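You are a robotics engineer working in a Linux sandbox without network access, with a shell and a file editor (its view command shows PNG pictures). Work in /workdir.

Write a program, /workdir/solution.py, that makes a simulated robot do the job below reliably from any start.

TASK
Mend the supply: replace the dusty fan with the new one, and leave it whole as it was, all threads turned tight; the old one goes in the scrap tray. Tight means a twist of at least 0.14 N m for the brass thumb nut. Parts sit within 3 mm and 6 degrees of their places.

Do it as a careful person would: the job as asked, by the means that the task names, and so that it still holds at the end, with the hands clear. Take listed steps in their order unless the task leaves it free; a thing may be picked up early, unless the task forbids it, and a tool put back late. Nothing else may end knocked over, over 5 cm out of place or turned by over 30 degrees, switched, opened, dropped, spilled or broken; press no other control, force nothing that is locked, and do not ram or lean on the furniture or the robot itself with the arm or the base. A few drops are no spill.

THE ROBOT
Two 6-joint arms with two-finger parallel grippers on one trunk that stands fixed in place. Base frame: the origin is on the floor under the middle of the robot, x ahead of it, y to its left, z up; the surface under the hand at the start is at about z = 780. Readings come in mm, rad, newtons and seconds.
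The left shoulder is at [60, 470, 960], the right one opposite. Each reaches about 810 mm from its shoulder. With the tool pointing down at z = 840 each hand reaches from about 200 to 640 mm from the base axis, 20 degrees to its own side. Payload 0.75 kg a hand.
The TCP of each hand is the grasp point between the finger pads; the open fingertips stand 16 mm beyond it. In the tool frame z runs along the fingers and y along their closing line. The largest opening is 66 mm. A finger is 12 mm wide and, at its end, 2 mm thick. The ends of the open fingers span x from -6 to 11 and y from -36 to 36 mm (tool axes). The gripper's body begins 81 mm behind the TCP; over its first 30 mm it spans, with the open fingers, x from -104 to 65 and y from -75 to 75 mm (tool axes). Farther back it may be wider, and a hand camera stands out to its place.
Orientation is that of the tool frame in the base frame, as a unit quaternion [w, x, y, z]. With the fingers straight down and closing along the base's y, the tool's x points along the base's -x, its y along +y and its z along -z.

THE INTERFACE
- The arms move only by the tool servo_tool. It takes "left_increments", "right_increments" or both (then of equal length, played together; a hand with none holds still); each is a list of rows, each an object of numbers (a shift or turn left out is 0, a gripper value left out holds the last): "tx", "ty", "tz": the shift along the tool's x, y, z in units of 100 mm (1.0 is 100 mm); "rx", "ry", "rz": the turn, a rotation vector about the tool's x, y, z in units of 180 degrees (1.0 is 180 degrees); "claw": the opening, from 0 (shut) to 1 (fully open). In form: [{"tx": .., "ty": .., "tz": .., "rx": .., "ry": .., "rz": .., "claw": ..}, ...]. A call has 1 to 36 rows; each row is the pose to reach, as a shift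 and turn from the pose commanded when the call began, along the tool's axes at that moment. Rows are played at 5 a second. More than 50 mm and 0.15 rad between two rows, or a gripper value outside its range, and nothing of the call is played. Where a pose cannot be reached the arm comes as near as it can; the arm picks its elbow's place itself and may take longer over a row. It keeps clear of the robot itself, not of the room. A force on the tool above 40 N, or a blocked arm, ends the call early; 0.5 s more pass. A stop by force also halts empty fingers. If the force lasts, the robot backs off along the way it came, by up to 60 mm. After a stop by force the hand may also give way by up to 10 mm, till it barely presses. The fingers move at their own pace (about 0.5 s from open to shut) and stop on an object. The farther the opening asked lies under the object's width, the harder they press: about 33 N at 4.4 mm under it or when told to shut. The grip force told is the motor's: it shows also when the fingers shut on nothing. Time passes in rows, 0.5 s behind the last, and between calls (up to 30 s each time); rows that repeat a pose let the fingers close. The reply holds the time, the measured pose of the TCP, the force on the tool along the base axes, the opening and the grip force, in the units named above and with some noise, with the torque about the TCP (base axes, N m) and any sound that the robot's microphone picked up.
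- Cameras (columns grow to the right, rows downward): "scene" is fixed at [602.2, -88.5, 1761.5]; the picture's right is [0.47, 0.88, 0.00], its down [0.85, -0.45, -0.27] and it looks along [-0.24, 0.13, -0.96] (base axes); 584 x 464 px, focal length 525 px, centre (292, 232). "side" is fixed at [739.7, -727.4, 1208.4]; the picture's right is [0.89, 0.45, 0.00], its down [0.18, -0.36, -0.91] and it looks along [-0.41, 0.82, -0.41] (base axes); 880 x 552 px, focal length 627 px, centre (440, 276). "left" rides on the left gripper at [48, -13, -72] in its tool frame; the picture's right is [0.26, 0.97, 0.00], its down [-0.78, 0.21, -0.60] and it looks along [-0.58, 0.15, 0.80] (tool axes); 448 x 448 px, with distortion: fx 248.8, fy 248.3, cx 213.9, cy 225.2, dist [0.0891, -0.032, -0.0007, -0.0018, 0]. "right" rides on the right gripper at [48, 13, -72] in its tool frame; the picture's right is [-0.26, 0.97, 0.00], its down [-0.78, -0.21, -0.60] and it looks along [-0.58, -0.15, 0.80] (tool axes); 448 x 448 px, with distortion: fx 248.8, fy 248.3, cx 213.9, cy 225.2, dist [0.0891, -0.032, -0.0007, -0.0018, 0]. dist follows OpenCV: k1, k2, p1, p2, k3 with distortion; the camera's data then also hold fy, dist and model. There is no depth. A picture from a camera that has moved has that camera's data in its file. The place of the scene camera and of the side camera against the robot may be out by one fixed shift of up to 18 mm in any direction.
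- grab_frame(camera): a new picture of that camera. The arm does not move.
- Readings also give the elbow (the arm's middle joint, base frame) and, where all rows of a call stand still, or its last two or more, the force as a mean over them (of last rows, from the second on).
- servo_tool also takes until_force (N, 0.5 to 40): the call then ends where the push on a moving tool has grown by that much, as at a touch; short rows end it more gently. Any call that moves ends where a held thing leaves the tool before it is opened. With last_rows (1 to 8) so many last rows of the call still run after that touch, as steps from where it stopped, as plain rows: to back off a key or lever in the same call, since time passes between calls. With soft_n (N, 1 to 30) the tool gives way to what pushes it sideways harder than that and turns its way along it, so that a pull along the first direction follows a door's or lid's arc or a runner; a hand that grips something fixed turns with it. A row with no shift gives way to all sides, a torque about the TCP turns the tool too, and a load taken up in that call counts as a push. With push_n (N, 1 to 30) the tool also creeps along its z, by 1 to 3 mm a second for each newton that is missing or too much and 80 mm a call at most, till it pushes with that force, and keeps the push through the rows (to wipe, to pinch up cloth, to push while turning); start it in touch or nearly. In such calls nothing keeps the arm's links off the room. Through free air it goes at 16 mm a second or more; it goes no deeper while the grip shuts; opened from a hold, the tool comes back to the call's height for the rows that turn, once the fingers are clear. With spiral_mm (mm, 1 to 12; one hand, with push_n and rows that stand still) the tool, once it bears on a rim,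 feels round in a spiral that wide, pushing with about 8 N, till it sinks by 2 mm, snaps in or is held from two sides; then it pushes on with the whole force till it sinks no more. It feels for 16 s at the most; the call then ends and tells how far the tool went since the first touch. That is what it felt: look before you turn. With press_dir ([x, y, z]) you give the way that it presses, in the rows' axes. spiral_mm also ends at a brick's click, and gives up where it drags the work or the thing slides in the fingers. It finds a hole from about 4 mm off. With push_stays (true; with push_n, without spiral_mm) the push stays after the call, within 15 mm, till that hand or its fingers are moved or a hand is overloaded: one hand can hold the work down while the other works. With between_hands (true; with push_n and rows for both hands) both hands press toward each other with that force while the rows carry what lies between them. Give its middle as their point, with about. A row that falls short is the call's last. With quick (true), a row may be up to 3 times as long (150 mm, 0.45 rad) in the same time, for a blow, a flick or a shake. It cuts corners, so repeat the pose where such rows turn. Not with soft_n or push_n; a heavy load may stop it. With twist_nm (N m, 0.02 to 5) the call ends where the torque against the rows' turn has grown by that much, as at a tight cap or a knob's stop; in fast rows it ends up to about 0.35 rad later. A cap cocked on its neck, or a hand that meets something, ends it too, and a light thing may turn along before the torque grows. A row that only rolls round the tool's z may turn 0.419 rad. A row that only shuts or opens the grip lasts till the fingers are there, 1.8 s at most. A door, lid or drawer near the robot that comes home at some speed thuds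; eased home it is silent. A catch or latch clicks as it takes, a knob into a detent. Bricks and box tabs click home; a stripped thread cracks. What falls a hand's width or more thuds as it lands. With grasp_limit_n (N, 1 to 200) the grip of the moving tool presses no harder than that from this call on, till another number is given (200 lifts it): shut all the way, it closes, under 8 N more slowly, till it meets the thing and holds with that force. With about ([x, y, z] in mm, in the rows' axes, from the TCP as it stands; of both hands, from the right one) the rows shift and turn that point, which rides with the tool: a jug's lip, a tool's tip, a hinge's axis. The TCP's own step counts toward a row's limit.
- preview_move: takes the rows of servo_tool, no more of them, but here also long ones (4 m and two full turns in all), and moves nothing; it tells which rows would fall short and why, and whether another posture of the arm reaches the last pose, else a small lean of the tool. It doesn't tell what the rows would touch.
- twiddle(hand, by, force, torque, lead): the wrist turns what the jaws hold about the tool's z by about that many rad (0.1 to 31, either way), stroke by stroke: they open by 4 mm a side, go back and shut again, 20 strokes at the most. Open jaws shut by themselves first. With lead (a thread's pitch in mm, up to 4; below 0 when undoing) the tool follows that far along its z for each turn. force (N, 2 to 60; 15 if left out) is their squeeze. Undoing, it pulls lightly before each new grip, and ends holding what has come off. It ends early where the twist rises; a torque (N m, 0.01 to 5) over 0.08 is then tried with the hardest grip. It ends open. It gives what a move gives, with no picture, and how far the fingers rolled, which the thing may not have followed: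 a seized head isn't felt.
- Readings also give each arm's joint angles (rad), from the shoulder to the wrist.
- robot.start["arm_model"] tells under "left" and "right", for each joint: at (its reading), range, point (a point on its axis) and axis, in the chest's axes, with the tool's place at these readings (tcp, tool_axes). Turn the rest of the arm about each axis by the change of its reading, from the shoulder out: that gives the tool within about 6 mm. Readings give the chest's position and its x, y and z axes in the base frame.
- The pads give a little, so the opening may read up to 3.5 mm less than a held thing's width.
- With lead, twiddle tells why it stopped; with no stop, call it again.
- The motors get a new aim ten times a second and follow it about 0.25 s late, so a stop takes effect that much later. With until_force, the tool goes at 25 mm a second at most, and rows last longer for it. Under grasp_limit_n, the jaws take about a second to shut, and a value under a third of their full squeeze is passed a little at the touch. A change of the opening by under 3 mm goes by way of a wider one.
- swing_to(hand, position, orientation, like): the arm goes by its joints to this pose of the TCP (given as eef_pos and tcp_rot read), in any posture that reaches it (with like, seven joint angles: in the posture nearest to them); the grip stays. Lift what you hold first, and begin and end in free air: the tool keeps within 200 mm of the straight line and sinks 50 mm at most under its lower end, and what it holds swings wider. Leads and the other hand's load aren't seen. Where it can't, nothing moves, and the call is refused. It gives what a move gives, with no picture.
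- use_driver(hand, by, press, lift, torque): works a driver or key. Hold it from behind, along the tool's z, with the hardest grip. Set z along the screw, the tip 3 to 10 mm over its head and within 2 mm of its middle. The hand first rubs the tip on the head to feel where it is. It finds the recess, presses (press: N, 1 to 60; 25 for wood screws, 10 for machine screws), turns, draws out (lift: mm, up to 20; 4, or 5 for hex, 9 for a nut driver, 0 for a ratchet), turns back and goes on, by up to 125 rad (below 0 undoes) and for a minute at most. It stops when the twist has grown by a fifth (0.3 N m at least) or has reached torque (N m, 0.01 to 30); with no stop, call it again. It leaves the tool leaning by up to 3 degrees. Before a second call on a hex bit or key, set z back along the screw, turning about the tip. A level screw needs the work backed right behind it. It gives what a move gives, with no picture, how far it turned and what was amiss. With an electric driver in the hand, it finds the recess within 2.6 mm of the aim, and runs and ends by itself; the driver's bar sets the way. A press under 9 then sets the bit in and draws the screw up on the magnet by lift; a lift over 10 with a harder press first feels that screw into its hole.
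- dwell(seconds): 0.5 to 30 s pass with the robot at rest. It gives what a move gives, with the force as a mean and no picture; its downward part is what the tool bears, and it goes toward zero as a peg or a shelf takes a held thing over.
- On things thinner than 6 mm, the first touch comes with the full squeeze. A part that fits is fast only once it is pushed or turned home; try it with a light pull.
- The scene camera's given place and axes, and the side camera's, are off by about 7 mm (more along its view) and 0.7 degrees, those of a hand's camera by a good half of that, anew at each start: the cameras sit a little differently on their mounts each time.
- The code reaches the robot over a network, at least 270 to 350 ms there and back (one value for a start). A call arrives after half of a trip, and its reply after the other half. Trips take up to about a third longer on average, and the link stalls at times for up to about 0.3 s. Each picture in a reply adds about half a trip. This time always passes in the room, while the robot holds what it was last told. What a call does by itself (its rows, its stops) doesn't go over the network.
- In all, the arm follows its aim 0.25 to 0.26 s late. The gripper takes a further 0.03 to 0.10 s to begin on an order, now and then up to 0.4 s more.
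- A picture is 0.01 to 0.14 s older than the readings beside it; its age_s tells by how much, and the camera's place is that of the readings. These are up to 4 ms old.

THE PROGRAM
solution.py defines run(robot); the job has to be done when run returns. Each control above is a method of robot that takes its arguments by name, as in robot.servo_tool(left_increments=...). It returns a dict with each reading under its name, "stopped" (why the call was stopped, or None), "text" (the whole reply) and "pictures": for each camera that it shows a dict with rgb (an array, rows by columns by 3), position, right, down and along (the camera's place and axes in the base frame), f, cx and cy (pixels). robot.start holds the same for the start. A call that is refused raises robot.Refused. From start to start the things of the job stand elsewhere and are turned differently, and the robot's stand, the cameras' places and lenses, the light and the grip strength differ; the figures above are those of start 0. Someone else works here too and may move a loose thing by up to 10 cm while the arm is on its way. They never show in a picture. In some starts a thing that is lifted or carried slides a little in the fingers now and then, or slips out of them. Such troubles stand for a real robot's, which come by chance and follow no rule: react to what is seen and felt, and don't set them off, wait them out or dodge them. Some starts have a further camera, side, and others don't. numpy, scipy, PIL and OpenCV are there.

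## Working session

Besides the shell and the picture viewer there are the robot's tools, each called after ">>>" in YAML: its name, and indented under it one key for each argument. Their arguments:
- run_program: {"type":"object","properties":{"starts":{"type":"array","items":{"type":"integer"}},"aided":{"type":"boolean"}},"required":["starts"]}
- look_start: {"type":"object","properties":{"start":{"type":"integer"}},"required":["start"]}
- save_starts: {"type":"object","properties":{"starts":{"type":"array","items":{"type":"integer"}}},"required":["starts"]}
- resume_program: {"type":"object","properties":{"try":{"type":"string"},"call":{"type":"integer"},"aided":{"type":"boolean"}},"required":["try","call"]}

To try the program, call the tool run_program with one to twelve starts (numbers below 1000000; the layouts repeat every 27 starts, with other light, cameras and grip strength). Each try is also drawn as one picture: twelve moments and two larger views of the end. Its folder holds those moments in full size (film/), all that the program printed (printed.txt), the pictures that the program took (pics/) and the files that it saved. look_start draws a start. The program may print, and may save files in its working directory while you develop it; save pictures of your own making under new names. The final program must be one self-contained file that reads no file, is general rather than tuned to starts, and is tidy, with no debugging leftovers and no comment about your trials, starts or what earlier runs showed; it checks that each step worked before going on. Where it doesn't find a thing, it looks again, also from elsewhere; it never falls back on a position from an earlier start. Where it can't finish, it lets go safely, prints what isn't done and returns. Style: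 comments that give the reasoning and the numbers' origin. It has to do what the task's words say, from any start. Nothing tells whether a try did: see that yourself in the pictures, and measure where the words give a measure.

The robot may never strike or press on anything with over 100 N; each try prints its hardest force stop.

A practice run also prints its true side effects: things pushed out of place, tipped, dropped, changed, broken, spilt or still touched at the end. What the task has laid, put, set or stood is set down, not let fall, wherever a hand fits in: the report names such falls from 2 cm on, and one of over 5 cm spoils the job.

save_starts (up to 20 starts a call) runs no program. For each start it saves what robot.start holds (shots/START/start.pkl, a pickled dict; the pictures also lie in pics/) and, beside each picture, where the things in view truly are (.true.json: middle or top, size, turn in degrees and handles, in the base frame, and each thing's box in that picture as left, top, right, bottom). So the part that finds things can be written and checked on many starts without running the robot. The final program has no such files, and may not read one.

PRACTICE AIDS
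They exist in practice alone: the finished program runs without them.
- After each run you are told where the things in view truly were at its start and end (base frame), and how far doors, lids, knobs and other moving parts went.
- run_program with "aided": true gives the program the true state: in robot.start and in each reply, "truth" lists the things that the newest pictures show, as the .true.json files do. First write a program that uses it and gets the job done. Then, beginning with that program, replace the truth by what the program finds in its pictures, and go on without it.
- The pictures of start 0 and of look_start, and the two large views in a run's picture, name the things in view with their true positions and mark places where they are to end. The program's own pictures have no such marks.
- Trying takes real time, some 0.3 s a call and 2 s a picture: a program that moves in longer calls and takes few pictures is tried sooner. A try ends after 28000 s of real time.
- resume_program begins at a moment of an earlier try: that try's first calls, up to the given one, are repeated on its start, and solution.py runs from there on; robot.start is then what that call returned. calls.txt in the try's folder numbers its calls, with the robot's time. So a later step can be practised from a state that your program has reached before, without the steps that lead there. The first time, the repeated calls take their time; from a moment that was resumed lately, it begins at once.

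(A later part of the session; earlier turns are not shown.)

```bash
cd /workdir; cat src/j_job.py
```

```text
# ---------------------------------------------------------------------------------------------
# The job
# ---------------------------------------------------------------------------------------------

STROKE = 2.8            # a stroke rolls the wrist from minus to plus this, of its 3.05 rad
PITCH = 0.7             # of the M4 studs
STROKE_RISE = PITCH * STROKE / np.pi
NUT_GRIP = 20.0         # the TCP over a nut's underside; the fingertips then clear the guard by 5 mm
LIGHT_GRIP = 17.0       # this opening asked on a nut presses with some 15 N, and lets it centre itself
TIGHT = 0.22            # N m: the 0.14 that is asked, and 0.08 for the wrist's friction in the reading
ATTEMPTS = 7            # for each step


class Job(Hands):
    def __init__(self, robot):
        super().__init__(robot)
        self.worker = None      # the arm that works at the supply
        self.tight = set()      # the studs whose nuts have been tightened

    # --- getting ready

    def survey(self):
        """Clears the scene camera's view, finds the things in it, and then the supply from close by."""
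        for arm in self.arms:
            arm.calibrate(View(self.robot.start["pictures"][arm.side]))
            self.rise(arm)
            arm.swing(arm.chain.inverse(self.rest_pose(arm), arm.chain.facing(self.rest_pose(arm))))
        bench, supply = self.bench, self.supply
        bench.bare = bare_table(self.scene())
        for thing, name, finder in ((supply, "supply", supply_in_scene), (bench.tray, TRAY.name, tray_in_scene),
                                    (bench.new_fan, NEW_FAN.name, new_fan_in_scene)):
            thing.place = next(self.sightings(finder), None)
            if thing.place is None:
                raise Unseen(name)
        sighted = supply.place
        self.choose_worker()
        self.visit_supply(self.worker, FULL_GAP)
        self.choose_worker()
        # The scene camera is out by 40 mm at most, and by the same for all things.
        if norm((supply.place - sighted)[:2, 3]) < 45:
            bench.offset[:2] = (supply.place - sighted)[:2, 3]
        for part in bench.loose():
            part.place = shift(*bench.offset) @ part.place
        supply.home = supply.place

    def choose_worker(self):
        self.worker = max(self.arms, key=lambda arm: min(self.slack_at(arm, stud) for stud in (0, 1)))

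    def slack_at(self, arm, stud):
        """The arm's slack with its hand upright over a stud, as high as it has to lift a nut there."""
        return arm.chain.slack(arm.as_read(self.supply.at(STUDS[stud], 58)))

    def studs(self):
        """The stud that is farther from the worker, and the nearer one."""
        return sorted((0, 1), key=lambda stud: self.slack_at(self.worker, stud))

    def slide(self, goal):
        """Slides the supply to a place.  The jaws take the fan and the guard across the supply's width,
        so that it can neither tip over its long side nor swivel.  They may lean a little for reach."""
        arm = self.worker
        self.visit_supply(arm, FULL_GAP)

        def cost(G):
            ends = [place @ shift(*SEAT) @ G for place in (self.supply.place, goal)]
            short = LEAST_SLACK + 4 - min(arm.chain.slack(arm.as_read(T)) for T in ends)
            return 2 * max(short, 0) + tilt_of(G @ DOWN) + 100 * (max(abs(roll_at(arm, T)) for T in ends) > STROKE)
        grasps = [shift(0, 0, FAN_HEIGHT - 4) @ grasp(GUARD, yaw, lean) for yaw in (0, np.pi) for lean in (0, 6, -6)]
        G = min(grasps, key=cost)
        self.travel(arm, backed_off(self.seat(0) @ G, 55))
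        self.see_supply(arm, 20)
        self.close_in(arm, GUARD, lambda: self.seat(0) @ G, lambda: self.see_supply(arm))
        arm.set_gap(0)
        # Aiming 2 mm high keeps the arm's weight off the supply.
        arm.move(shift(0, 0, 2) @ goal @ inv(self.supply.place) @ arm.tool, step=3, free=False)
        arm.tap(4)
        self.supply.place = goal
        arm.let_go(FULL_GAP)
        arm.raise_by(40, step=8)
        self.see_supply(arm, 20)

    def draw_near(self):
        """Brings the supply so near that the hand can stand upright over both nuts, with 8 mm to
        spare for the drift that the work brings."""
        for _ in range(3):
            far = self.studs()[0]
            short = LEAST_SLACK + 6 - self.slack_at(self.worker, far)
            if short > 0:
                way = (self.worker.chain.shoulder - apply(self.supply.place, STUDS[far])) * [1, 1, 0]
                self.slide(shift(*unit(way) * (short + 8)) @ self.supply.place)

    def out_of_place(self):
        """The supply may end 50 mm and 30 degrees from where it stood; this keeps a third in hand."""
        d = difference(self.supply.place, self.supply.home)
        return norm(d[:2]) > 35 or np.degrees(abs(d[5])) > 20

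    def push_back(self):
        """Slides the supply back to within 12 mm of where it stood, which is easier to reach."""
        way = (self.supply.place - self.supply.home)[:3, 3]
        self.slide(shift(*unit(way) * min(norm(way), 12)) @ self.supply.home)
        if self.out_of_place():
            raise Trouble("the supply does not go back to its place")

    # --- nuts

    def over_stud(self, stud, z):
        """The tool upright over a stud, turned as it is now."""
        return self.worker.in_line(self.supply.at(STUDS[stud], z)) @ DOWN

    def grip_height(self, stud):
        return min(self.supply.nuts[stud], NUT_FREE) + NUT_GRIP

    def centre_on_nut(self, stud):
        """Jaws that shut off the nut's axis push the supply aside by as much, and wobble it as they turn."""
        arm = self.worker
        self.align(arm, lambda: self.see_supply(arm), lambda: self.over_stud(stud, self.grip_height(stud)), 1.3, 2.0)

    def round_nut(self, stud, roll):
        """Brings the open jaws down round a nut on its stud, with the wrist at this roll."""
        arm = self.worker
        self.travel(arm, self.over_stud(stud, 90))
        arm.roll_to(roll, arm.resting, NUT.opening)
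        self.see_supply(arm, 20)
        arm.move(self.over_stud(stud, self.grip_height(stud) + 24), step=10)
        self.see_supply(arm)
        arm.move(self.over_stud(stud, self.grip_height(stud) + 2), step=7)
        self.centre_on_nut(stud)

    def new_grip(self, stud, roll):
        """Opens the jaws round a nut and turns them back for the next stroke."""
        arm = self.worker
        if (inv(self.supply.place) @ arm.tool)[2, 3] - TIP < NUT_SEATED + 2.5:      # the tips would sweep the guard
            arm.let_go(NUT.opening)
            arm.tap(-4)
        arm.roll_to(roll, arm.resting, NUT.opening)
        self.centre_on_nut(stud)

    def nut_height(self, stud):
        """How high a nut stands over the lid by a new picture, to 1.2 mm; None if it is not on this stud."""
        arm = self.worker
        view = self.see_supply(arm)
        guess = self.supply.place @ shift(*STUDS[stud][:2], min(self.supply.nuts.get(stud, NUT_FREE), NUT_FREE))
        T = self.fit_part(arm, view, Part(NUT), guess, 4)
        seen = None if T is None else (inv(self.supply.place) @ arm.camera @ T)[:3, 3] - STUDS[stud]
        return seen[2] if T is not None and norm(seen[:2]) < 2.5 else None

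    def take_off_nut(self, stud):
        """The thread holds for 4 mm, or seven strokes.  From then on each stroke ends with a light pull."""
        arm, nuts = self.worker, self.supply.nuts
        self.draw_near()
        self.round_nut(stud, STROKE)
        for _ in range(12):
            # Only breaking the nut loose and lifting it need the hard grip.
            seated, free = nuts[stud] == NUT_SEATED, nuts[stud] + STROKE_RISE > NUT_FREE + 0.2
            arm.roll_to(-STROKE, arm.resting, 0 if seated or free else LIGHT_GRIP)
            nuts[stud] += STROKE_RISE
            if free and self.nut_comes_off(stud):
                return self.lay_aside(arm, arm)
            self.new_grip(stud, STROKE)
        raise Trouble("a nut does not come off")

    def comes_away(self):
        """Tries the held nut with a pull of 9 mm.  It is free if it gains 3.5 mm on the lid, over twice
        the picture's error; else the supply has come along, and is set down again."""
        arm = self.worker
        start, height = arm.read, self.held_on_lid()[2, 3]
        arm.raise_by(9, step=2.5, free=False)
        if self.held_on_lid()[2, 3] > height + 3.5:
            return True
        arm.tap(arm.read[2, 3] - start[2, 3])
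        return False

    def nut_comes_off(self, stud):
        """Ends holding the nut, or with the jaws open round it."""
        arm = self.worker
        self.see_supply(arm)
        arm.grip(self.bench.nuts[stud], self.supply.place @ shift(*STUDS[stud][:2], NUT_FREE))
        height = self.supply.nuts.pop(stud)
        if self.comes_away():
            return True
        self.supply.nuts[stud] = height
        arm.let_go(NUT.opening)
        return False

    def nut_has_caught(self, stud):
        """A held nut's height shows to 1.5 mm, and one that rests on the stud's tip is 4 mm higher."""
        x, y, z = self.held_on_lid()[:3, 3] - STUDS[stud]
        return (z < NUT_FREE + 1.3 and np.hypot(x, y) < 2.5) or not self.comes_away()

    def start_nut(self, stud):
        """Sets the held nut on a stud and gives it its first stroke."""
        arm = self.worker
        for _ in range(3):
            self.travel(arm, self.over_stud(stud, 90))
            arm.roll_to(-STROKE, arm.resting, None)
            self.thread_on(STUDS[stud], lambda z: arm.in_line(self.supply.at(STUDS[stud], z)))
            arm.roll_to(STROKE, arm.bearing(0.002), None)
            if self.nut_has_caught(stud):
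                return
        raise Trouble("a nut does not catch on its thread")

    def put_on_nut(self, stud):
        """Starts a nut on its stud, sees that it stays there, and runs it down till it is a stroke or
        less from the guard."""
        arm, nut, nuts = self.worker, self.bench.nuts[stud], self.supply.nuts
        self.draw_near()
        self.make_ready(nut, STUDS[stud], 0, QUARTERS)
        self.visit_supply(arm)
        self.start_nut(stud)
        arm.held, nuts[stud] = None, NUT_FREE - STROKE_RISE
        self.new_grip(stud, -STROKE)
        if self.nut_height(stud) is None:
            del nuts[stud]
            return self.recover(arm, nut, self.supply.at(STUDS[stud], NUT_FREE))
        while nuts[stud] > NUT_SEATED + STROKE_RISE + 0.1:
            # With this lead the shoulder creeps down about as fast as the nut does.
            arm.roll_to(STROKE, arm.bearing(-0.011), LIGHT_GRIP)
            nuts[stud] -= STROKE_RISE
            self.new_grip(stud, -STROKE)

    def tighten(self, stud):
        """Turns a nut till it meets the guard, backs off, and comes up to the torque slowly.

        The wrist's friction alone can pass for 0.06 N m, so the guard is felt for with 0.12.  That
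        the twist rises at the same place twice shows that it is the nut's.  It grows by 0.29 N m for
        each rad, so backing off by 0.9 rad takes it all out, and the stop's delay adds little in
        steps of 0.05 rad.  A picture then has to show the nut down on the guard."""
        arm = self.worker
        self.draw_near()
        self.round_nut(stud, -STROKE)
        for _ in range(10):
            if arm.twist(STROKE - arm.roll, 0.17, 0.12):
                self.new_grip(stud, 0.0)
                arm.roll_to(-0.9, arm.resting, 0)
                if arm.twist(1.75, 0.05, TIGHT) and arm.roll > -0.25:
                    break
            self.new_grip(stud, -STROKE)
        else:
            raise Trouble("a nut does not get tight")
        arm.let_go(NUT.opening)
        height = self.nut_height(stud)
        if height is not None and height > NUT_SEATED + 2.2:
            self.supply.nuts[stud] = min(height, NUT_FREE) - 1
            self.take_off_nut(stud)
            raise Trouble("a nut binds before it meets the guard")
        self.supply.nuts[stud] = NUT_SEATED
        self.tight.add(stud)

    # --- fans and guard

    def held_on_lid(self):
        """Looks, and gives the held part's pose in the lid's frame."""
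        arm = self.worker
        if not any(self.see_held(arm, self.see_supply(arm)) for _ in range(2)):
            raise Trouble(f"the {arm.held.kind.name} has shifted in the jaws")
        return inv(self.supply.place) @ arm.tool @ arm.hold

    def seat(self, z):
        return self.supply.place @ shift(SEAT[0], SEAT[1], z)

    def along_studs(self, end):
        """Moves the held part to a height over the lid, with a look every 15 mm or less, so that
        the studs stay in line with its holes.  Gives the height that it has then."""
        arm = self.worker
        height = (arm.tool @ arm.hold - self.seat(0))[2, 3]
        for z in np.linspace(height, end, int(abs(end - height) / 15) + 2)[1:]:
            arm.move(self.seat(z) @ inv(arm.hold), step=3, free=False)
            height = self.held_on_lid()[2, 3]
        return height

    def lower_on(self):
        """Lowers the held part down the studs, the last 4 mm by touch; gives how far it stays over its seat."""
        floor = self.supply.height
        self.worker.touch_down(self.along_studs(floor + 4) - floor + 3)
        return self.held_on_lid()[2, 3] - floor

    def leave_on(self):
        """Lets go of the part on the studs, and draws the fingers up clear of it."""
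        self.supply.parts.append(self.worker.held.kind)
        self.worker.let_go(FULL_GAP)
        self.worker.raise_by(28, step=8)

    def lift_off(self):
        """Lifts the held part clear of the studs.  If the supply comes along, it is put back."""
        name = self.worker.held.kind.name
        if self.along_studs(STUD_HEIGHT + 8) < STUD_HEIGHT + 1:
            self.lower_on()
            self.leave_on()
            raise Trouble(f"the {name} sticks on the studs")

    def take_off(self, part):
        """Lifts the topmost part off the studs.  On the way it notes how the old fan's label reads."""
        arm, floor = self.worker, self.supply.height - part.kind.height
        self.visit_supply(arm, FULL_GAP)
        G = min((grasp(part.kind, yaw) for yaw in ACROSS), key=lambda G: abs(roll_at(arm, self.seat(floor) @ G)))
        self.close_in(arm, part.kind, lambda: self.seat(floor) @ G, lambda: self.see_supply(arm))
        arm.grip(part, self.seat(floor))
        self.supply.parts.pop()
        view = arm.picture()
        self.see_held(arm, view)
        if part.kind is OLD_FAN and self.label is None:
            self.label = label_print(view, arm.mount @ arm.hold)
        self.lift_off()

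    def take_off_guard(self):
        self.take_off(self.bench.guard)
        self.lay_aside(self.worker, self.worker, ACROSS)

    def scrap_old_fan(self):
        """Into the tray, by way of the table and with the other hand if need be.  At 40 degrees of
        lean the gripper's body comes down to the table."""
        bench, fan = self.bench, self.bench.old_fan
        arm = self.worker
        if OLD_FAN in self.supply.parts:
            self.take_off(fan)
        for _ in range(5):
            taker = max(self.arms, key=lambda a: a.chain.slack(bench.tray.place @ DOWN))
            if fan.place is not None:
                def plan(arms):
                    takes = list(bench.takes(fan, fan.place, arms, 40))
                    return bench.into_tray(takes) or bench.onto_table(fan, fan.place, takes, taker)
                arm = self.fetch(fan, plan).arm
            if self.lay_in_tray(arm):
                return
            self.lay_aside(arm, taker)
        raise Trouble("the old fan cannot be brought to the tray")

    def lay_in_tray(self, arm):
        """Lays the held fan in the tray, after two looks at that; gives False if this grasp does not
        reach there.  Between the tray's walls the jaws open by no more than 4.5 mm a side."""
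        for look in (True, True, False):
            route = self.bench.into_tray([Route(arm, inv(arm.hold), None, 0)])
            if route is None:
                return False
            if look:
                self.find(arm, self.bench.tray, shift(0, 0, 95) @ route.goal @ route.grasp)
        self.set_down(arm, route.goal, 59)
        return True

    def make_ready(self, part, point, most_lean, quarters):
        """Gets a part into the worker's hand, upright; out of its reach, by way of the table."""
        bench = self.bench

        def plan(arms):
            direct = bench.takes(part, part.place, set(arms) & {self.worker}, most_lean, quarters)
            others = bench.takes(part, part.place, arms, 40)
            return (bench.onto_supply(part, direct, point)
                    or bench.onto_table(part, part.place, others, self.worker, quarters))
        for _ in range(5):
            route = self.fetch(part, plan)
            if route.goal[2, 3] > TABLE_Z + LID_HEIGHT:
                return
            self.lay_aside(route.arm, self.worker, quarters)
        raise Trouble(f"the {part.kind.name} cannot be brought to the supply")

    def thread_on(self, point, place):
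        """Gets the studs' tips into the held part; place(z) is its pose in line with them.

        The tips are round and find the holes from about 1 mm off, so the part is aligned to half of
        that, 3 mm over them, and tapped down.  It is on if the picture shows it clearly under the
        tips and not beside them.  After two misses the aim goes round a ring of 1 mm."""
        arm = self.worker
        holes = np.zeros((1, 3)) if arm.held.kind.round else STUDS - SEAT
        self.travel(arm, place(STUD_HEIGHT + 22) @ inv(arm.hold))
        self.held_on_lid()
        arm.move(place(STUD_HEIGHT + 6) @ inv(arm.hold), step=7)
        for offset in [(0, 0, 0)] * 2 + [(np.cos(a), np.sin(a), 0) for a in np.arange(6) * 2.1 * np.pi / 3]:
            def goal():
                # The shoulder, which does the lowering, also draws the tool in a little.
                slope = arm.chain.forward(arm.joints)[1][:3, 1]
                over = max((arm.tool @ arm.hold - place(STUD_HEIGHT))[2, 3], 0)
                return shift(*(offset + over * slope / slope[2] * [1, 1, 0])) @ place(STUD_HEIGHT + 3)
            self.align(arm, self.held_on_lid, goal, 0.55, 1.6, 1.0, tries=14)
            for _ in range(2):
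                arm.tap(max((arm.tool @ arm.hold - place(NUT_FREE))[2, 3], 4.5))
                miss = apply(self.held_on_lid(), holes) - holes - point
                if miss[:, 2].max() < STUD_HEIGHT - 2:
                    break
            if miss[:, 2].max() < STUD_HEIGHT - 1.3 and np.linalg.norm(miss[:, :2], axis=1).max() < 1.8:
                return
            arm.tap(miss[:, 2].min() - STUD_HEIGHT - 4)
        raise Trouble(f"the {arm.held.kind.name} does not go on the studs")

    def mount(self, part):
        """Puts the new fan or the guard on the studs, and sees that it sits."""
        arm, floor = self.worker, self.supply.height
        self.make_ready(part, SEAT, 8, ACROSS)
        self.travel(arm, self.seat(75) @ inv(arm.hold))
        self.see_held(arm, self.see_supply(arm, 45))
        self.thread_on(SEAT, self.seat)
        if self.lower_on() > 3:
            self.lift_off()
            raise Trouble(f"the {part.kind.name} jams on the studs")
        self.leave_on()
        if not self.sits(part, floor, self.see_supply(arm)) and not self.sits(part, floor, self.visit_supply(arm)):
            self.take_off(part)
            raise Trouble(f"the {part.kind.name} does not sit in its place")

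    def sits(self, part, floor, view):
        """Does the worker's picture show the part on the studs, at this height?  The bounds are the
        holes' play and twice the picture's error."""
        T = self.fit_part(self.worker, view, part, self.seat(floor), 8)
        miss = None if T is None else small(inv(self.seat(floor)) @ self.worker.camera @ T)
        return T is not None and norm(miss[:2]) < 2 and abs(miss[2]) < 3 and np.degrees(norm(miss[3:])) < 5

    # --- the order of the steps, and what to do when one fails

    def to_do(self):
        """What is left to do, in its order: for each step its name, its method and what that takes.
        Both nuts are run down before either is tightened, so that the guard lies flat."""
        if self.supply.home is None:
            return [("find the supply and mend it", self.survey)]
        bench, parts, nuts = self.bench, self.supply.parts, self.supply.nuts
        far, near = self.studs()
        old = OLD_FAN in parts
        steps = [(part.place[2, 3] > TABLE_Z + 20, f"pick up the fallen {part.kind.name}", self.pick_up, part)
                 for part in bench.loose()]
        steps += [(old and far in nuts, "take off the far nut", self.take_off_nut, far),
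                  (old and near in nuts, "take off the near nut", self.take_off_nut, near),
                  (old and GUARD in parts, "take off the guard", self.take_off_guard),
                  (not bench.in_tray(bench.old_fan), "scrap the old fan", self.scrap_old_fan),
                  (NEW_FAN not in parts, "mount the new fan", self.mount, bench.new_fan),
                  (old or GUARD not in parts, "mount the guard", self.mount, bench.guard),
                  (old or near not in nuts, "put on the near nut", self.put_on_nut, near),
                  (old or far not in nuts, "put on the far nut", self.put_on_nut, far),
                  (far not in self.tight, "tighten the far nut", self.tighten, far),
                  (near not in self.tight, "tighten the near nut", self.tighten, near),
                  (self.out_of_place(), "put the supply back in its place", self.push_back)]
        return [step[1:] for step in steps if step[0]]

    def clear_hands(self):
        """After a failed step: both hands end empty and up, and every part's place is known."""
        for arm in self.arms:
            try:
                if arm.held:
                    self.put_away(arm)
            except Slipped:
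                part, last = arm.held, arm.tool @ arm.hold
                arm.let_go(FULL_GAP)
                self.recover(arm, part, last)
            if arm.gap < NUT.opening - 3:
                arm.let_go(NUT.opening)
            self.rise(arm)

    def put_away(self, arm):
        """Lays the held part on the table; a nut that is on a stud stays there."""
        arm.set_gap(0)
        if arm.held.kind.round:
            stud = self.bench.nuts.index(arm.held)
            seen = (inv(self.supply.place) @ arm.tool @ arm.hold)[:3, 3]
            if norm(seen - STUDS[stud] - (0, 0, NUT_FREE)) < 4 and self.nut_has_caught(stud):
                self.supply.nuts[stud] = NUT_FREE
                return arm.let_go(NUT.opening)
        arm.raise_by(max(TRAVEL - arm.tool[2, 3], 0), step=5, free=False)
        self.lay_aside(arm, self.worker)

    def recover(self, arm, part, last):
        """Finds where a part has come to lie that was lost at this pose: back in its place if that
        was over the studs, or on the table, or else somewhere on the supply."""
        if norm((last - self.seat(0))[:2, 3]) < 45:
            view = self.visit_supply(self.worker, FULL_GAP)
            if not part.kind.round and self.sits(part, self.supply.height, view):
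                return self.supply.parts.append(part.kind)
            if part.kind.round and self.nut_height(self.bench.nuts.index(part)) is not None:
                self.supply.nuts[self.bench.nuts.index(part)] = NUT_FREE
                return
        part.place = flat(*last[:2, 3], TABLE_Z, yaw_of(last))
        try:
            self.find(arm, part, flat(*last[:2, 3], TRAVEL + 10, yaw_of(arm.in_line(last))) @ DOWN)
        except Unseen:
            self.find_on_supply(part)

    def find_on_supply(self, part):
        """Looks from four sides for a part that rests on the topmost one, on the studs or on the lid."""
        arm, last = self.worker, part.place
        perches = self.seat(self.supply.height), self.seat(STUD_HEIGHT), self.supply.place @ shift(-25, 0, 0)
        for yaw in QUARTERS:
            self.travel(arm, self.supply.at((12, 0), 110, yaw), FULL_GAP)
            for perch in perches:
                part.place = perch
                with contextlib.suppress(Unseen):
                    return self.see_part(arm, part, (65,))
        part.place = last
        raise Unseen(part.kind.name)

    def pick_up(self, part):
        """Takes a fallen part off the supply and lays it on the table."""
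        # A stud may stand in a finger's way: a nut can be taken in any turn, the others off their middle.
        ways = (np.radians(np.arange(0, 360, 30)), (0,)) if part.kind.round else (QUARTERS, (0, 8, -8, 14, -14))

        def plan(arms):
            return min(self.bench.takes(part, part.place, arms, 8, *ways), key=lambda route: route.cost, default=None)
        self.lay_aside(self.fetch(part, plan).arm, self.worker)

    def leave(self, arm):
        """Parks an arm.  A part for which no place was found is set down on whatever is under it."""
        if arm.held:
            with contextlib.suppress(Slipped):
                arm.touch_down(arm.tool[2, 3] - TABLE_Z)
            arm.let_go(arm.held.kind.opening)
        self.park(arm)

    def mend(self):
        """Works through the steps till none is left or one has failed too often, and parks the arms."""
        failures, failed = collections.Counter(), False
        while (failed or self.to_do()) and max(failures.values(), default=0) < ATTEMPTS:
            name = "clear the hands"
            try:
                if failed:
                    self.clear_hands()
                    if self.supply.home is not None:
                        self.visit_supply(self.worker, FULL_GAP)
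                    failed = False
                if self.to_do():
                    name, step, *arguments = self.to_do()[0]
                    step(*arguments)
            except Trouble as trouble:
                print(f"Trouble at '{name}': {trouble}.")
                failures[name] += 1
                failed = True
        for step, *arguments in [(self.clear_hands,)] + [(self.leave, arm) for arm in self.arms]:
            try:
                step(*arguments)
            except Trouble as trouble:
                print(f"Trouble at the end: {trouble}.")
        left = [step[0] for step in self.to_do()]
        print("Not done: " + ", ".join(left) + "." if left else "The supply is mended.")
```

```bash
cd /workdir; cat src/a_head.py src/g_arm.py
```

```text
"""Mends the supply: takes off both thumb nuts, the guard and the dusty fan, lays that fan in the
scrap tray, puts on the new fan, the guard and the nuts, and tightens the nuts.

The arms are soft, and their readings are out by some mm and degrees, while a part goes on the
studs only from about 1 mm off.  So nothing is done by the readings alone.  The scene camera only
tells where to point a hand camera.  That one shows the thing and the fingers in one picture, and
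every grasp and every fit is steered by it.  Things are found by fitting their edges to a picture.

What is left to do is worked out anew from the supply's state after each step (Job.to_do).  A step
that fails its check raises Trouble; the hands are then cleared, whatever was lost is looked for,
and the list is taken up again.

Lengths are in mm, and angles in rad unless degrees are named.  The robot's figures come from its
description; the things' sizes and colours, and the joints' friction, are measured.
"""

import collections
import contextlib
import itertools

import cv2
import numpy as np
from scipy.spatial.transform import Rotation


# ---------------------------------------------------------------------------------------------
# Rigid motions.  Poses are 4 x 4 matrices.
# ---------------------------------------------------------------------------------------------

def pose(R=None, p=(0, 0, 0)):
    T = np.eye(4)
    if R is not None:
        T[:3, :3] = R
    T[:3, 3] = p
    return T


def shift(x, y, z):
    return pose(None, (x, y, z))


def rot(vector):
    return cv2.Rodrigues(np.asarray(vector, float))[0]


def rotvec(R):
    return Rotation.from_matrix(R[:3, :3]).as_rotvec()


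def flat(x, y, z, yaw):
    """Pose of a thing that lies level, turned by yaw (rad) about the vertical."""
    return pose(rot((0, 0, yaw)), (x, y, z))


def inv(T):
    return pose(T[:3, :3].T, -T[:3, :3].T @ T[:3, 3])


def apply(T, points):
    return np.asarray(points, float) @ T[:3, :3].T + T[:3, 3]


def small(T):
    """The six numbers (shift, rotation vector) of a pose."""
    return np.concatenate([T[:3, 3], rotvec(T)])


def from_small(v):
    return pose(rot(v[3:]), v[:3])


def difference(A, B):
    """From pose B to pose A: the shift and the rotation vector, in the axes that they are given in."""
    return np.concatenate([A[:3, 3] - B[:3, 3], rotvec(A[:3, :3] @ B[:3, :3].T)])


def moved(T, d):
    """The pose that lies by the difference d from T."""
    return pose(rot(d[3:]) @ T[:3, :3], T[:3, 3] + d[:3])


def yaw_of(T):
    return np.arctan2(T[1, 0], T[0, 0])


def tilt_of(T):
    """Angle (degrees) between a pose's z and the z of the frame that it is given in."""
    return np.degrees(np.arccos(np.clip(T[2, 2], -1, 1)))


def wrap(angle, period=2 * np.pi):
    return (angle + period / 2) % period - period / 2


def norm(v):
    return float(np.linalg.norm(v))


def unit(v):
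    v = np.asarray(v, float)
    return v / np.maximum(np.linalg.norm(v, axis=-1, keepdims=True), 1e-9)


# ---------------------------------------------------------------------------------------------
# One arm: moving it, and knowing where its tool truly is
# ---------------------------------------------------------------------------------------------

class Trouble(Exception):
    """A step did not work, and the job cannot go on as planned."""


class Unseen(Trouble):
    """A thing does not show where it was looked for."""

    def __init__(self, name):
        super().__init__(f"the {name} is not to be seen")


class Slipped(Trouble):
    """What a hand held has left its jaws."""

    def __init__(self, arm):
        super().__init__(f"the {arm.held.kind.name} slipped out of the {arm.side} hand")
        self.arm = arm


DOWN = pose(np.diag([-1.0, 1.0, -1.0]))     # the tool over a level frame, fingers down
TIP = 15.2                                  # from the TCP to the fingers' ends
TICK = 2 * np.pi / 4096                     # the step in which the joints are read
MOST_ROLL = 3.03                            # the last joint's range, less its friction
LEAST_SLACK = 12.0                          # an arm that is stretched further has no say over its reach

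# How far the aim must lead each joint before it turns, downwards and upwards in its angle: its
# friction and, at the shoulder and the elbow, the arm's weight.  These change with posture and
# load, so they are learnt on the way, by up to LEAD_ROOM.
LEAD = np.array([[-2.5, -35, -12, -3, -4, -3], [2.5, -5, -4, 3, 3, 3]]) / 1000
LEAD_ROOM = np.array([6, 40, 0, 16, 16, 10]) / 1000


class Arm:
    """There are three poses of the tool: the aim that it was given, what the joints read, and the
    true one, which is the reading corrected by what the hand camera has shown."""

    def __init__(self, robot, side, latest):
        self.robot, self.side = robot, side
        self.latest = latest                    # the newest readings; both arms share them
        chest = pose(np.array(latest["chest axes"]).T, latest["chest position"])
        self.chain = Chain(latest["arm_model"][side], chest)
        self.aim = self.read
        self.lead, self.lead_before_stop = LEAD.copy(), None
        self.sag, self.tilt = 0.0, np.zeros(3)  # from the read pose to the true one, in the waist's axes
        self.mount = inv(nominal_mount(side))   # the tool in the camera's frame
        self.mount_share = 0.0                  # how much of the fingers' outline speaks for that
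        self.held, self.hold = None, None       # the part in the jaws, and its pose in the tool's frame

    def reading(self, name):
        return np.array(self.latest[f"{self.side}_{name}"], float)

    @property
    def read(self):
        w, x, y, z = self.reading("tcp_rot")
        return pose(Rotation.from_quat([x, y, z, w]).as_matrix(), self.reading("eef_pos"))

    @property
    def joints(self):
        return self.reading("joint angles")[self.chain.used]

    @property
    def gap(self):
        return float(self.reading("finger_gap"))

    def waist(self, T):
        way = T[:3, 3] - self.chain.shoulder
        return rot((0, 0, np.arctan2(way[1], way[0])))

    def error(self, T):
        """From the read pose to the true one, near T.  It comes from the joints, so it turns with the waist."""
        return np.concatenate([(0, 0, self.sag), self.waist(T) @ self.tilt])

    @property
    def tool(self):
        return moved(self.read, self.error(self.read))

    @property
    def camera(self):
        return self.tool @ inv(self.mount)

    def as_read(self, T):
        return moved(T, -self.error(T))

    def call(self, control, **arguments):
        try:
            reply = getattr(self.robot, control)(**arguments)
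        except self.robot.Refused as refusal:
            raise Trouble(f"{control} was refused: {refusal}") from None
        self.latest.update(reply)
        return reply

    def play(self, aims, gap=None, **options):
        """Plays the poses as rows.  Gives why they did not all run, or None.

        A row may be 50 mm and 0.15 rad long, or 0.419 rad if it only rolls; a call has 36 at most."""
        poses = []
        for aim in aims:
            before = poses[-1] if poses else self.aim
            step = small(inv(before) @ aim)
            rolls = norm(step[:5]) < 1e-3
            count = int(max(norm(step[:3]) / 49, norm(step[3:]) / (0.415 if rolls else 0.148))) + 1
            poses += [before @ from_small(step * k / count) for k in range(1, count + 1)]
        for first in range(0, len(poses), 36):
            batch = poses[first:first + 36]
            claw = {} if gap is None else {"claw": gap / FULL_GAP}
            steps = [small(inv(self.aim) @ aim) / np.repeat([100, np.pi], 3) for aim in batch]
            rows = [dict(zip(("tx", "ty", "tz", "rx", "ry", "rz"), step.tolist()), **claw) for step in steps]
            reply = self.call("servo_tool", **{f"{self.side}_increments": rows}, **options)
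            stop = reply["stopped"] or ("out of reach" if "out of reach" in reply["text"] else None)
            self.aim = self.read if stop else batch[-1]
            if stop:    # the robot now takes the shoulder's sag into its own aim, till the next swing
                if self.lead_before_stop is None:
                    self.lead_before_stop = self.lead.copy()
                self.lead[:, 1] -= self.lead[:, 1].mean() + 0.003
            # The pads give by up to 3.5 mm; jaws that shut further have lost their part.
            if self.held and self.gap < 2 * self.held.kind.half[0] - 6:
                raise Slipped(self)
            if stop:
                return stop
        return None

    @property
    def roll_sign(self):
        return float(np.sign(self.chain.axes[5] @ self.chain.tool[:3, 2]))

    @property
    def aims(self):
        """The angles that the joints are told to take."""
        aims = self.chain.inverse(self.aim, self.joints)
        return self.joints if aims is None else aims

    def pose_for(self, aims):
        """The aim for some joint angles, kept just inside their ranges so that no row falls short."""
        aims = np.clip(aims, self.chain.range[:, 0] + 0.004, self.chain.range[:, 1] - 0.004)
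        aims[2] = max(aims[2], self.chain.straight + 0.05)
        return self.chain.forward(aims)[0]

    def with_shoulder(self, lead):
        """The present aim, but with the shoulder's leading its angle by so much (rad)."""
        aims = self.aims
        aims[1] = self.joints[1] + lead
        return self.pose_for(aims)

    @property
    def resting(self):
        """An aim under which the arm stays where it is."""
        return self.with_shoulder(self.lead[:, 1].mean())

    def bearing(self, extra=0.0):
        """An aim under which the tool just begins to sink; each extra mrad presses with some 1.5 N."""
        return self.with_shoulder(self.lead[1, 1] + extra)

    def follow(self, path, gap=None, free=True):
        """Runs through joint angles, each aim leading its joint in the way that it has to turn.

        The shoulder goes on creeping while its aim leads, so its lead is taken back at the end.
        A move through free air shows how good the leads were."""
        start = q = self.joints
        leads, ways, rows = self.aims - q, np.zeros(6), []
        moving = np.ptp([q] + path, axis=0) > TICK / 2
        for angles in path:
            ways = np.where(moving & (np.abs(angles - q) > 1e-5), np.sign(angles - q), ways)
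            leads = np.select([ways < 0, ways > 0], self.lead, leads)
            q = angles
            rows.append(self.pose_for(q + leads))
        leads[1] = self.lead[:, 1].mean()
        stop = self.play(rows + rows[-1:] * 2 + [self.pose_for(q + leads)], gap)
        if free and not stop:
            self.learn(ways, q - self.joints, stuck=np.abs(self.joints - start) < TICK / 2)
        return stop

    def learn(self, ways, short, stuck):
        """Changes the leads of the joints that turned these ways and ended short by so much.

        A joint sticks and slips, so only about half of a miss is believed; less of it goes to the
        lead for the other way.  A joint that did not start at all needs 3 ticks more at least."""
        # The elbow's miss moves the tool as half of it at the shoulder and half at the wrist would.
        short[[1, 4]] += short[2] / 2
        short = np.where(stuck, ways * np.maximum(1.5 * np.abs(short), 3 * TICK), short)
        short = np.clip(short, -0.02, 0.02) * np.abs(ways)
        self.lead += short * np.where([ways < 0, ways > 0], 0.55, [0.2, 0.45, 0, 0.3, 0.2, 0.2])
        self.lead = np.clip(self.lead, LEAD - LEAD_ROOM, LEAD + LEAD_ROOM)

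    def leaned(self, T):
        """The true pose T, leaning about its TCP no more than it takes to bring it within reach."""
        for _ in range(5):
            short = LEAST_SLACK - self.chain.slack(self.as_read(T))
            if short > 0:
                axis = np.cross(T[:3, 2], unit(self.chain.wrist(T) - self.chain.shoulder))
                T = pose(rot(axis / (axis @ axis) * short / self.chain.hand_length) @ T[:3, :3], T[:3, 3])
        return T

    def way(self, goal, step):
        """Joint angles that lead to a pose in steps of at most so many mm, easing in and out.

        The wrist goes in a straight line, which stays within reach if both ends do, and the hand
        rolls whichever way keeps its last joint within range.  Gives how far that joint should
        turn ahead, and the angles.  With the easing, the longest step is 1.25 of the mean."""
        q = self.joints
        start, wrist = self.chain.forward(q)[0], self.chain.wrist
        swing = np.cross(start[:3, 2], goal[:3, 2])
        swing = unit(swing) * np.arctan2(norm(swing), start[:3, 2] @ goal[:3, 2])
        travel = max(norm(goal[:3, 3] - start[:3, 3]), norm(wrist(goal) - wrist(start)))
        roll = rotvec((rot(swing) @ start[:3, :3]).T @ goal[:3, :3])[2]
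        count = int(np.ceil(1.25 * max(travel / step, norm(swing) / 0.1, min(abs(roll), 0.8) / 0.12, 0.1)))
        parts = np.arange(1, count + 1) / count
        parts -= 0.25 * np.sin(2 * np.pi * parts) / (2 * np.pi)
        path = []
        for t in parts:
            R = rot(swing * t) @ start[:3, :3]
            point = wrist(start) + t * (wrist(goal) - wrist(start)) + self.chain.hand_length * R[:, 2]
            q = self.chain.inverse(pose(R, point), q)
            if q is None:
                raise Trouble(f"the {self.side} hand cannot reach {goal[:3, 3].round()}")
            path.append(q)
        roll = np.clip(wrap(q[5] + self.roll_sign * roll), -MOST_ROLL, MOST_ROLL) - q[5]
        # Rows that only roll may be three times as fast, so most of a long roll comes first.
        ahead = np.sign(roll) * max(abs(roll) - 0.1 * count, 0)
        ahead = ahead if abs(ahead) > 0.5 else 0.0
        ahead = np.clip(self.joints[5] + ahead, -MOST_ROLL, MOST_ROLL) - self.joints[5] if ahead else 0.0
        return ahead, [q + np.eye(6)[5] * (ahead + t * (roll - ahead)) for q, t in zip(path, parts)]

    def move(self, goal, gap=None, step=35, free=True):
        """To a true pose, as near as the soft joints get at one go (2 to 3 mm), by step mm in a row.
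        free says that the way is through free air, so that a stop means trouble."""
        target = self.as_read(self.leaned(goal))
        ahead, path = self.way(target, step)
        stop = None
        if ahead:
            stop = self.play(self.roll_rows(self.resting, ahead * self.roll_sign), gap)
            path = self.way(target, step)[1]
        stop = stop or self.follow(path, gap, free)
        if stop and free:
            raise Trouble(f"the {self.side} hand was stopped: {stop}")

    def raise_by(self, height, step, free=True):
        self.move(shift(0, 0, height) @ self.tool, step=step, free=free)

    def tap(self, down):
        """Lowers (or lifts) the tool by a few mm with the shoulder alone; gives how far it went."""
        change, before = np.zeros(6), self.read[2, 3]
        change[1] = -down / self.chain.forward(self.joints)[1][2, 1]
        self.follow([self.joints + change], free=False)
        return before - self.read[2, 3]

    def correct(self, d, height):
        """Moves the tool by a small difference, with as few joints as will do; a miss in z that is
        under height is left as it is.

        Every joint that turns stops up to 1 mm off at the tool.  The waist and the wrist's pitch
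        are the finest, and the shoulder alone moves the tool almost straight up or down; the price
        is a third of a degree of tilt for each mm along the arm."""
        jacobian = self.chain.forward(self.joints)[1]
        joints = [0, 4, 5] + ([1] if abs(d[2]) > height else [])
        rows = [0, 1, 5] + ([2] if abs(d[2]) > height else [])
        change = np.zeros(6)
        change[joints] = np.linalg.solve(jacobian[np.ix_(rows, joints)], d[rows])
        self.follow([self.joints + change])

    @staticmethod
    def roll_rows(start, angle):
        count = int(np.ceil(abs(angle) / 0.41))
        return [start @ flat(0, 0, 0, angle * k / count) for k in range(1, count + 1)]

    @property
    def roll(self):
        """The last joint's angle; it grows as a nut is screwed in."""
        return self.joints[5] * self.roll_sign

    def roll_to(self, roll, start, gap):
        """Sets the jaws at the aim start, and then turns the last joint alone."""
        rows = self.roll_rows(start, roll - self.roll)
        stop = self.play([start] * 2 + rows + rows[-1:], gap)
        if stop:
            raise Trouble(f"the {self.side} hand was stopped: {stop}")

    def twist(self, angle, step, torque):
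        """Rolls by an angle in steps, with the hardest grip, or till the twist has grown by the
        torque (N m); gives whether it has."""
        self.set_gap(0)
        start = self.bearing()
        self.play([start] * 2)
        rows = [start @ flat(0, 0, 0, turn) for turn in np.linspace(0, angle, int(angle / step) + 2)]
        return self.play(rows[1:], twist_nm=torque) is not None

    def touch_down(self, depth):
        """Taps downwards by so many mm, or till two taps in a row find the way blocked; gives how
        many mm were left.  A tap under 4 mm may not get the shoulder going; one of 7 mm presses
        with 20 N at the most."""
        lowest, blocked = self.read[2, 3] - depth, 0
        while self.read[2, 3] > lowest + 1 and blocked < 2:
            blocked = blocked + 1 if self.tap(np.clip(self.read[2, 3] - lowest, 5, 7)) < 1.2 else 0
        return self.read[2, 3] - lowest

    def set_gap(self, gap):
        """Three rows and the half second behind them give the jaws time for their whole way."""
        self.play([self.resting] * 3, gap)

    def grip(self, part, place):
        """Shuts the jaws on a part that lies at this place.  They centre it and square it up, and
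        their opening then reads about 1 mm under its width."""
        hold = inv(self.tool) @ (self.in_line(place) if part.kind.round else place)
        self.set_gap(0)
        if abs(self.gap - 2 * part.kind.half[0] + 1) > 4:
            self.set_gap(part.kind.opening)
            raise Trouble(f"the {self.side} hand missed the {part.kind.name}")
        across = hold[:3, np.abs(hold[1, :2]).argmax()]
        middle = apply(hold, (0, 0, part.kind.pads)) * [1, 0, 1]
        R = rot(np.cross(across, [0, np.sign(across[1]), 0])) @ hold[:3, :3]
        self.held, self.hold = part, pose(R, middle) @ shift(0, 0, -part.kind.pads)

    def let_go(self, gap):
        self.held = None
        self.set_gap(gap)

    def in_line(self, T):
        """The level pose at T's position that is turned as the hand is."""
        return flat(*T[:3, 3], np.arctan2(-self.tool[0, 1], self.tool[1, 1]))

    def swing(self, q):
        """To some joint angles by the robot's own joint move, after which the aim is known exactly."""
        lead = self.lead if self.lead_before_stop is None else self.lead_before_stop
        self.lead_before_stop = None
        aim, like = self.pose_for(q + lead.mean(0)), np.zeros(7)
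        like[self.chain.used] = q
        x, y, z, w = Rotation.from_matrix(aim[:3, :3]).as_quat()
        self.call("swing_to", hand=self.side, position=aim[:3, 3].tolist(), orientation=[w, x, y, z],
                  like=like.tolist())
        self.aim, self.lead = aim, lead

    def picture(self):
        """A new picture.  While the fingers have not been seen well, it also serves to calibrate."""
        view = View(self.robot.grab_frame(camera=self.side)["pictures"][self.side])
        if self.mount_share < 0.97 and self.gap > FULL_GAP - 3:
            self.calibrate(view)
        return view

    def calibrate(self, view):
        """Finds the tool in the camera's frame from the outline of the open fingers.  The camera
        sits up to 12 mm off its described place along its view, and 10 mm across."""
        edges, nominal = finger_edges(self.gap), inv(nominal_mount(self.side))
        depths = [shift(0, 0, depth) @ nominal for depth in range(-12, 13, 3)]
        found = Chart(view, shift(*nominal[:3, 3]), 100).search(edges, depths, 10, 5)
        for rough in [self.mount] + found:
            fit = fit_edges(view, edges, rough, (5, 5, 5, 0.3, 0.3, 0.3), reaches=(10, 6, 3, 2, 1.5), prior=nominal)
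            share = fit.count / len(edges.points)
            if share > max(self.mount_share, 0.8):
                self.mount, self.mount_share = fit.T, share

    def fingers(self):
        return [apply(self.mount, solid) for solid in finger_solids(self.gap)]

    def in_front(self):
        """What hides the things beyond the hand from its camera."""
        held = [apply(self.mount @ self.hold, self.held.kind.solid(1.5))] if self.held else []
        return self.fingers() + held

    def level_by(self, T):
        """Learns how far the hand leans from its readings, from a level thing at T in the camera's frame."""
        levelling = self.waist(self.read).T @ np.cross((self.camera @ T)[:3, 2], [0, 0, 1])
        self.tilt = rotvec(rot(levelling) @ rot(self.tilt))

    def gauge_by(self, T, height):
        """Learns how far the hand hangs under its readings, from a thing at T of known height."""
        self.sag = np.clip(self.sag + height - (self.camera @ T)[2, 3], -12, 12)

    def sees(self, T, height):
        """The place of a level thing that is seen at T: where the line of sight meets its known height."""
        eye, seen = self.camera[:3, 3], self.camera @ T
        sight = seen[:3, 3] - eye
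        return flat(*(eye + sight * (height - eye[2]) / sight[2]), yaw_of(seen))
```

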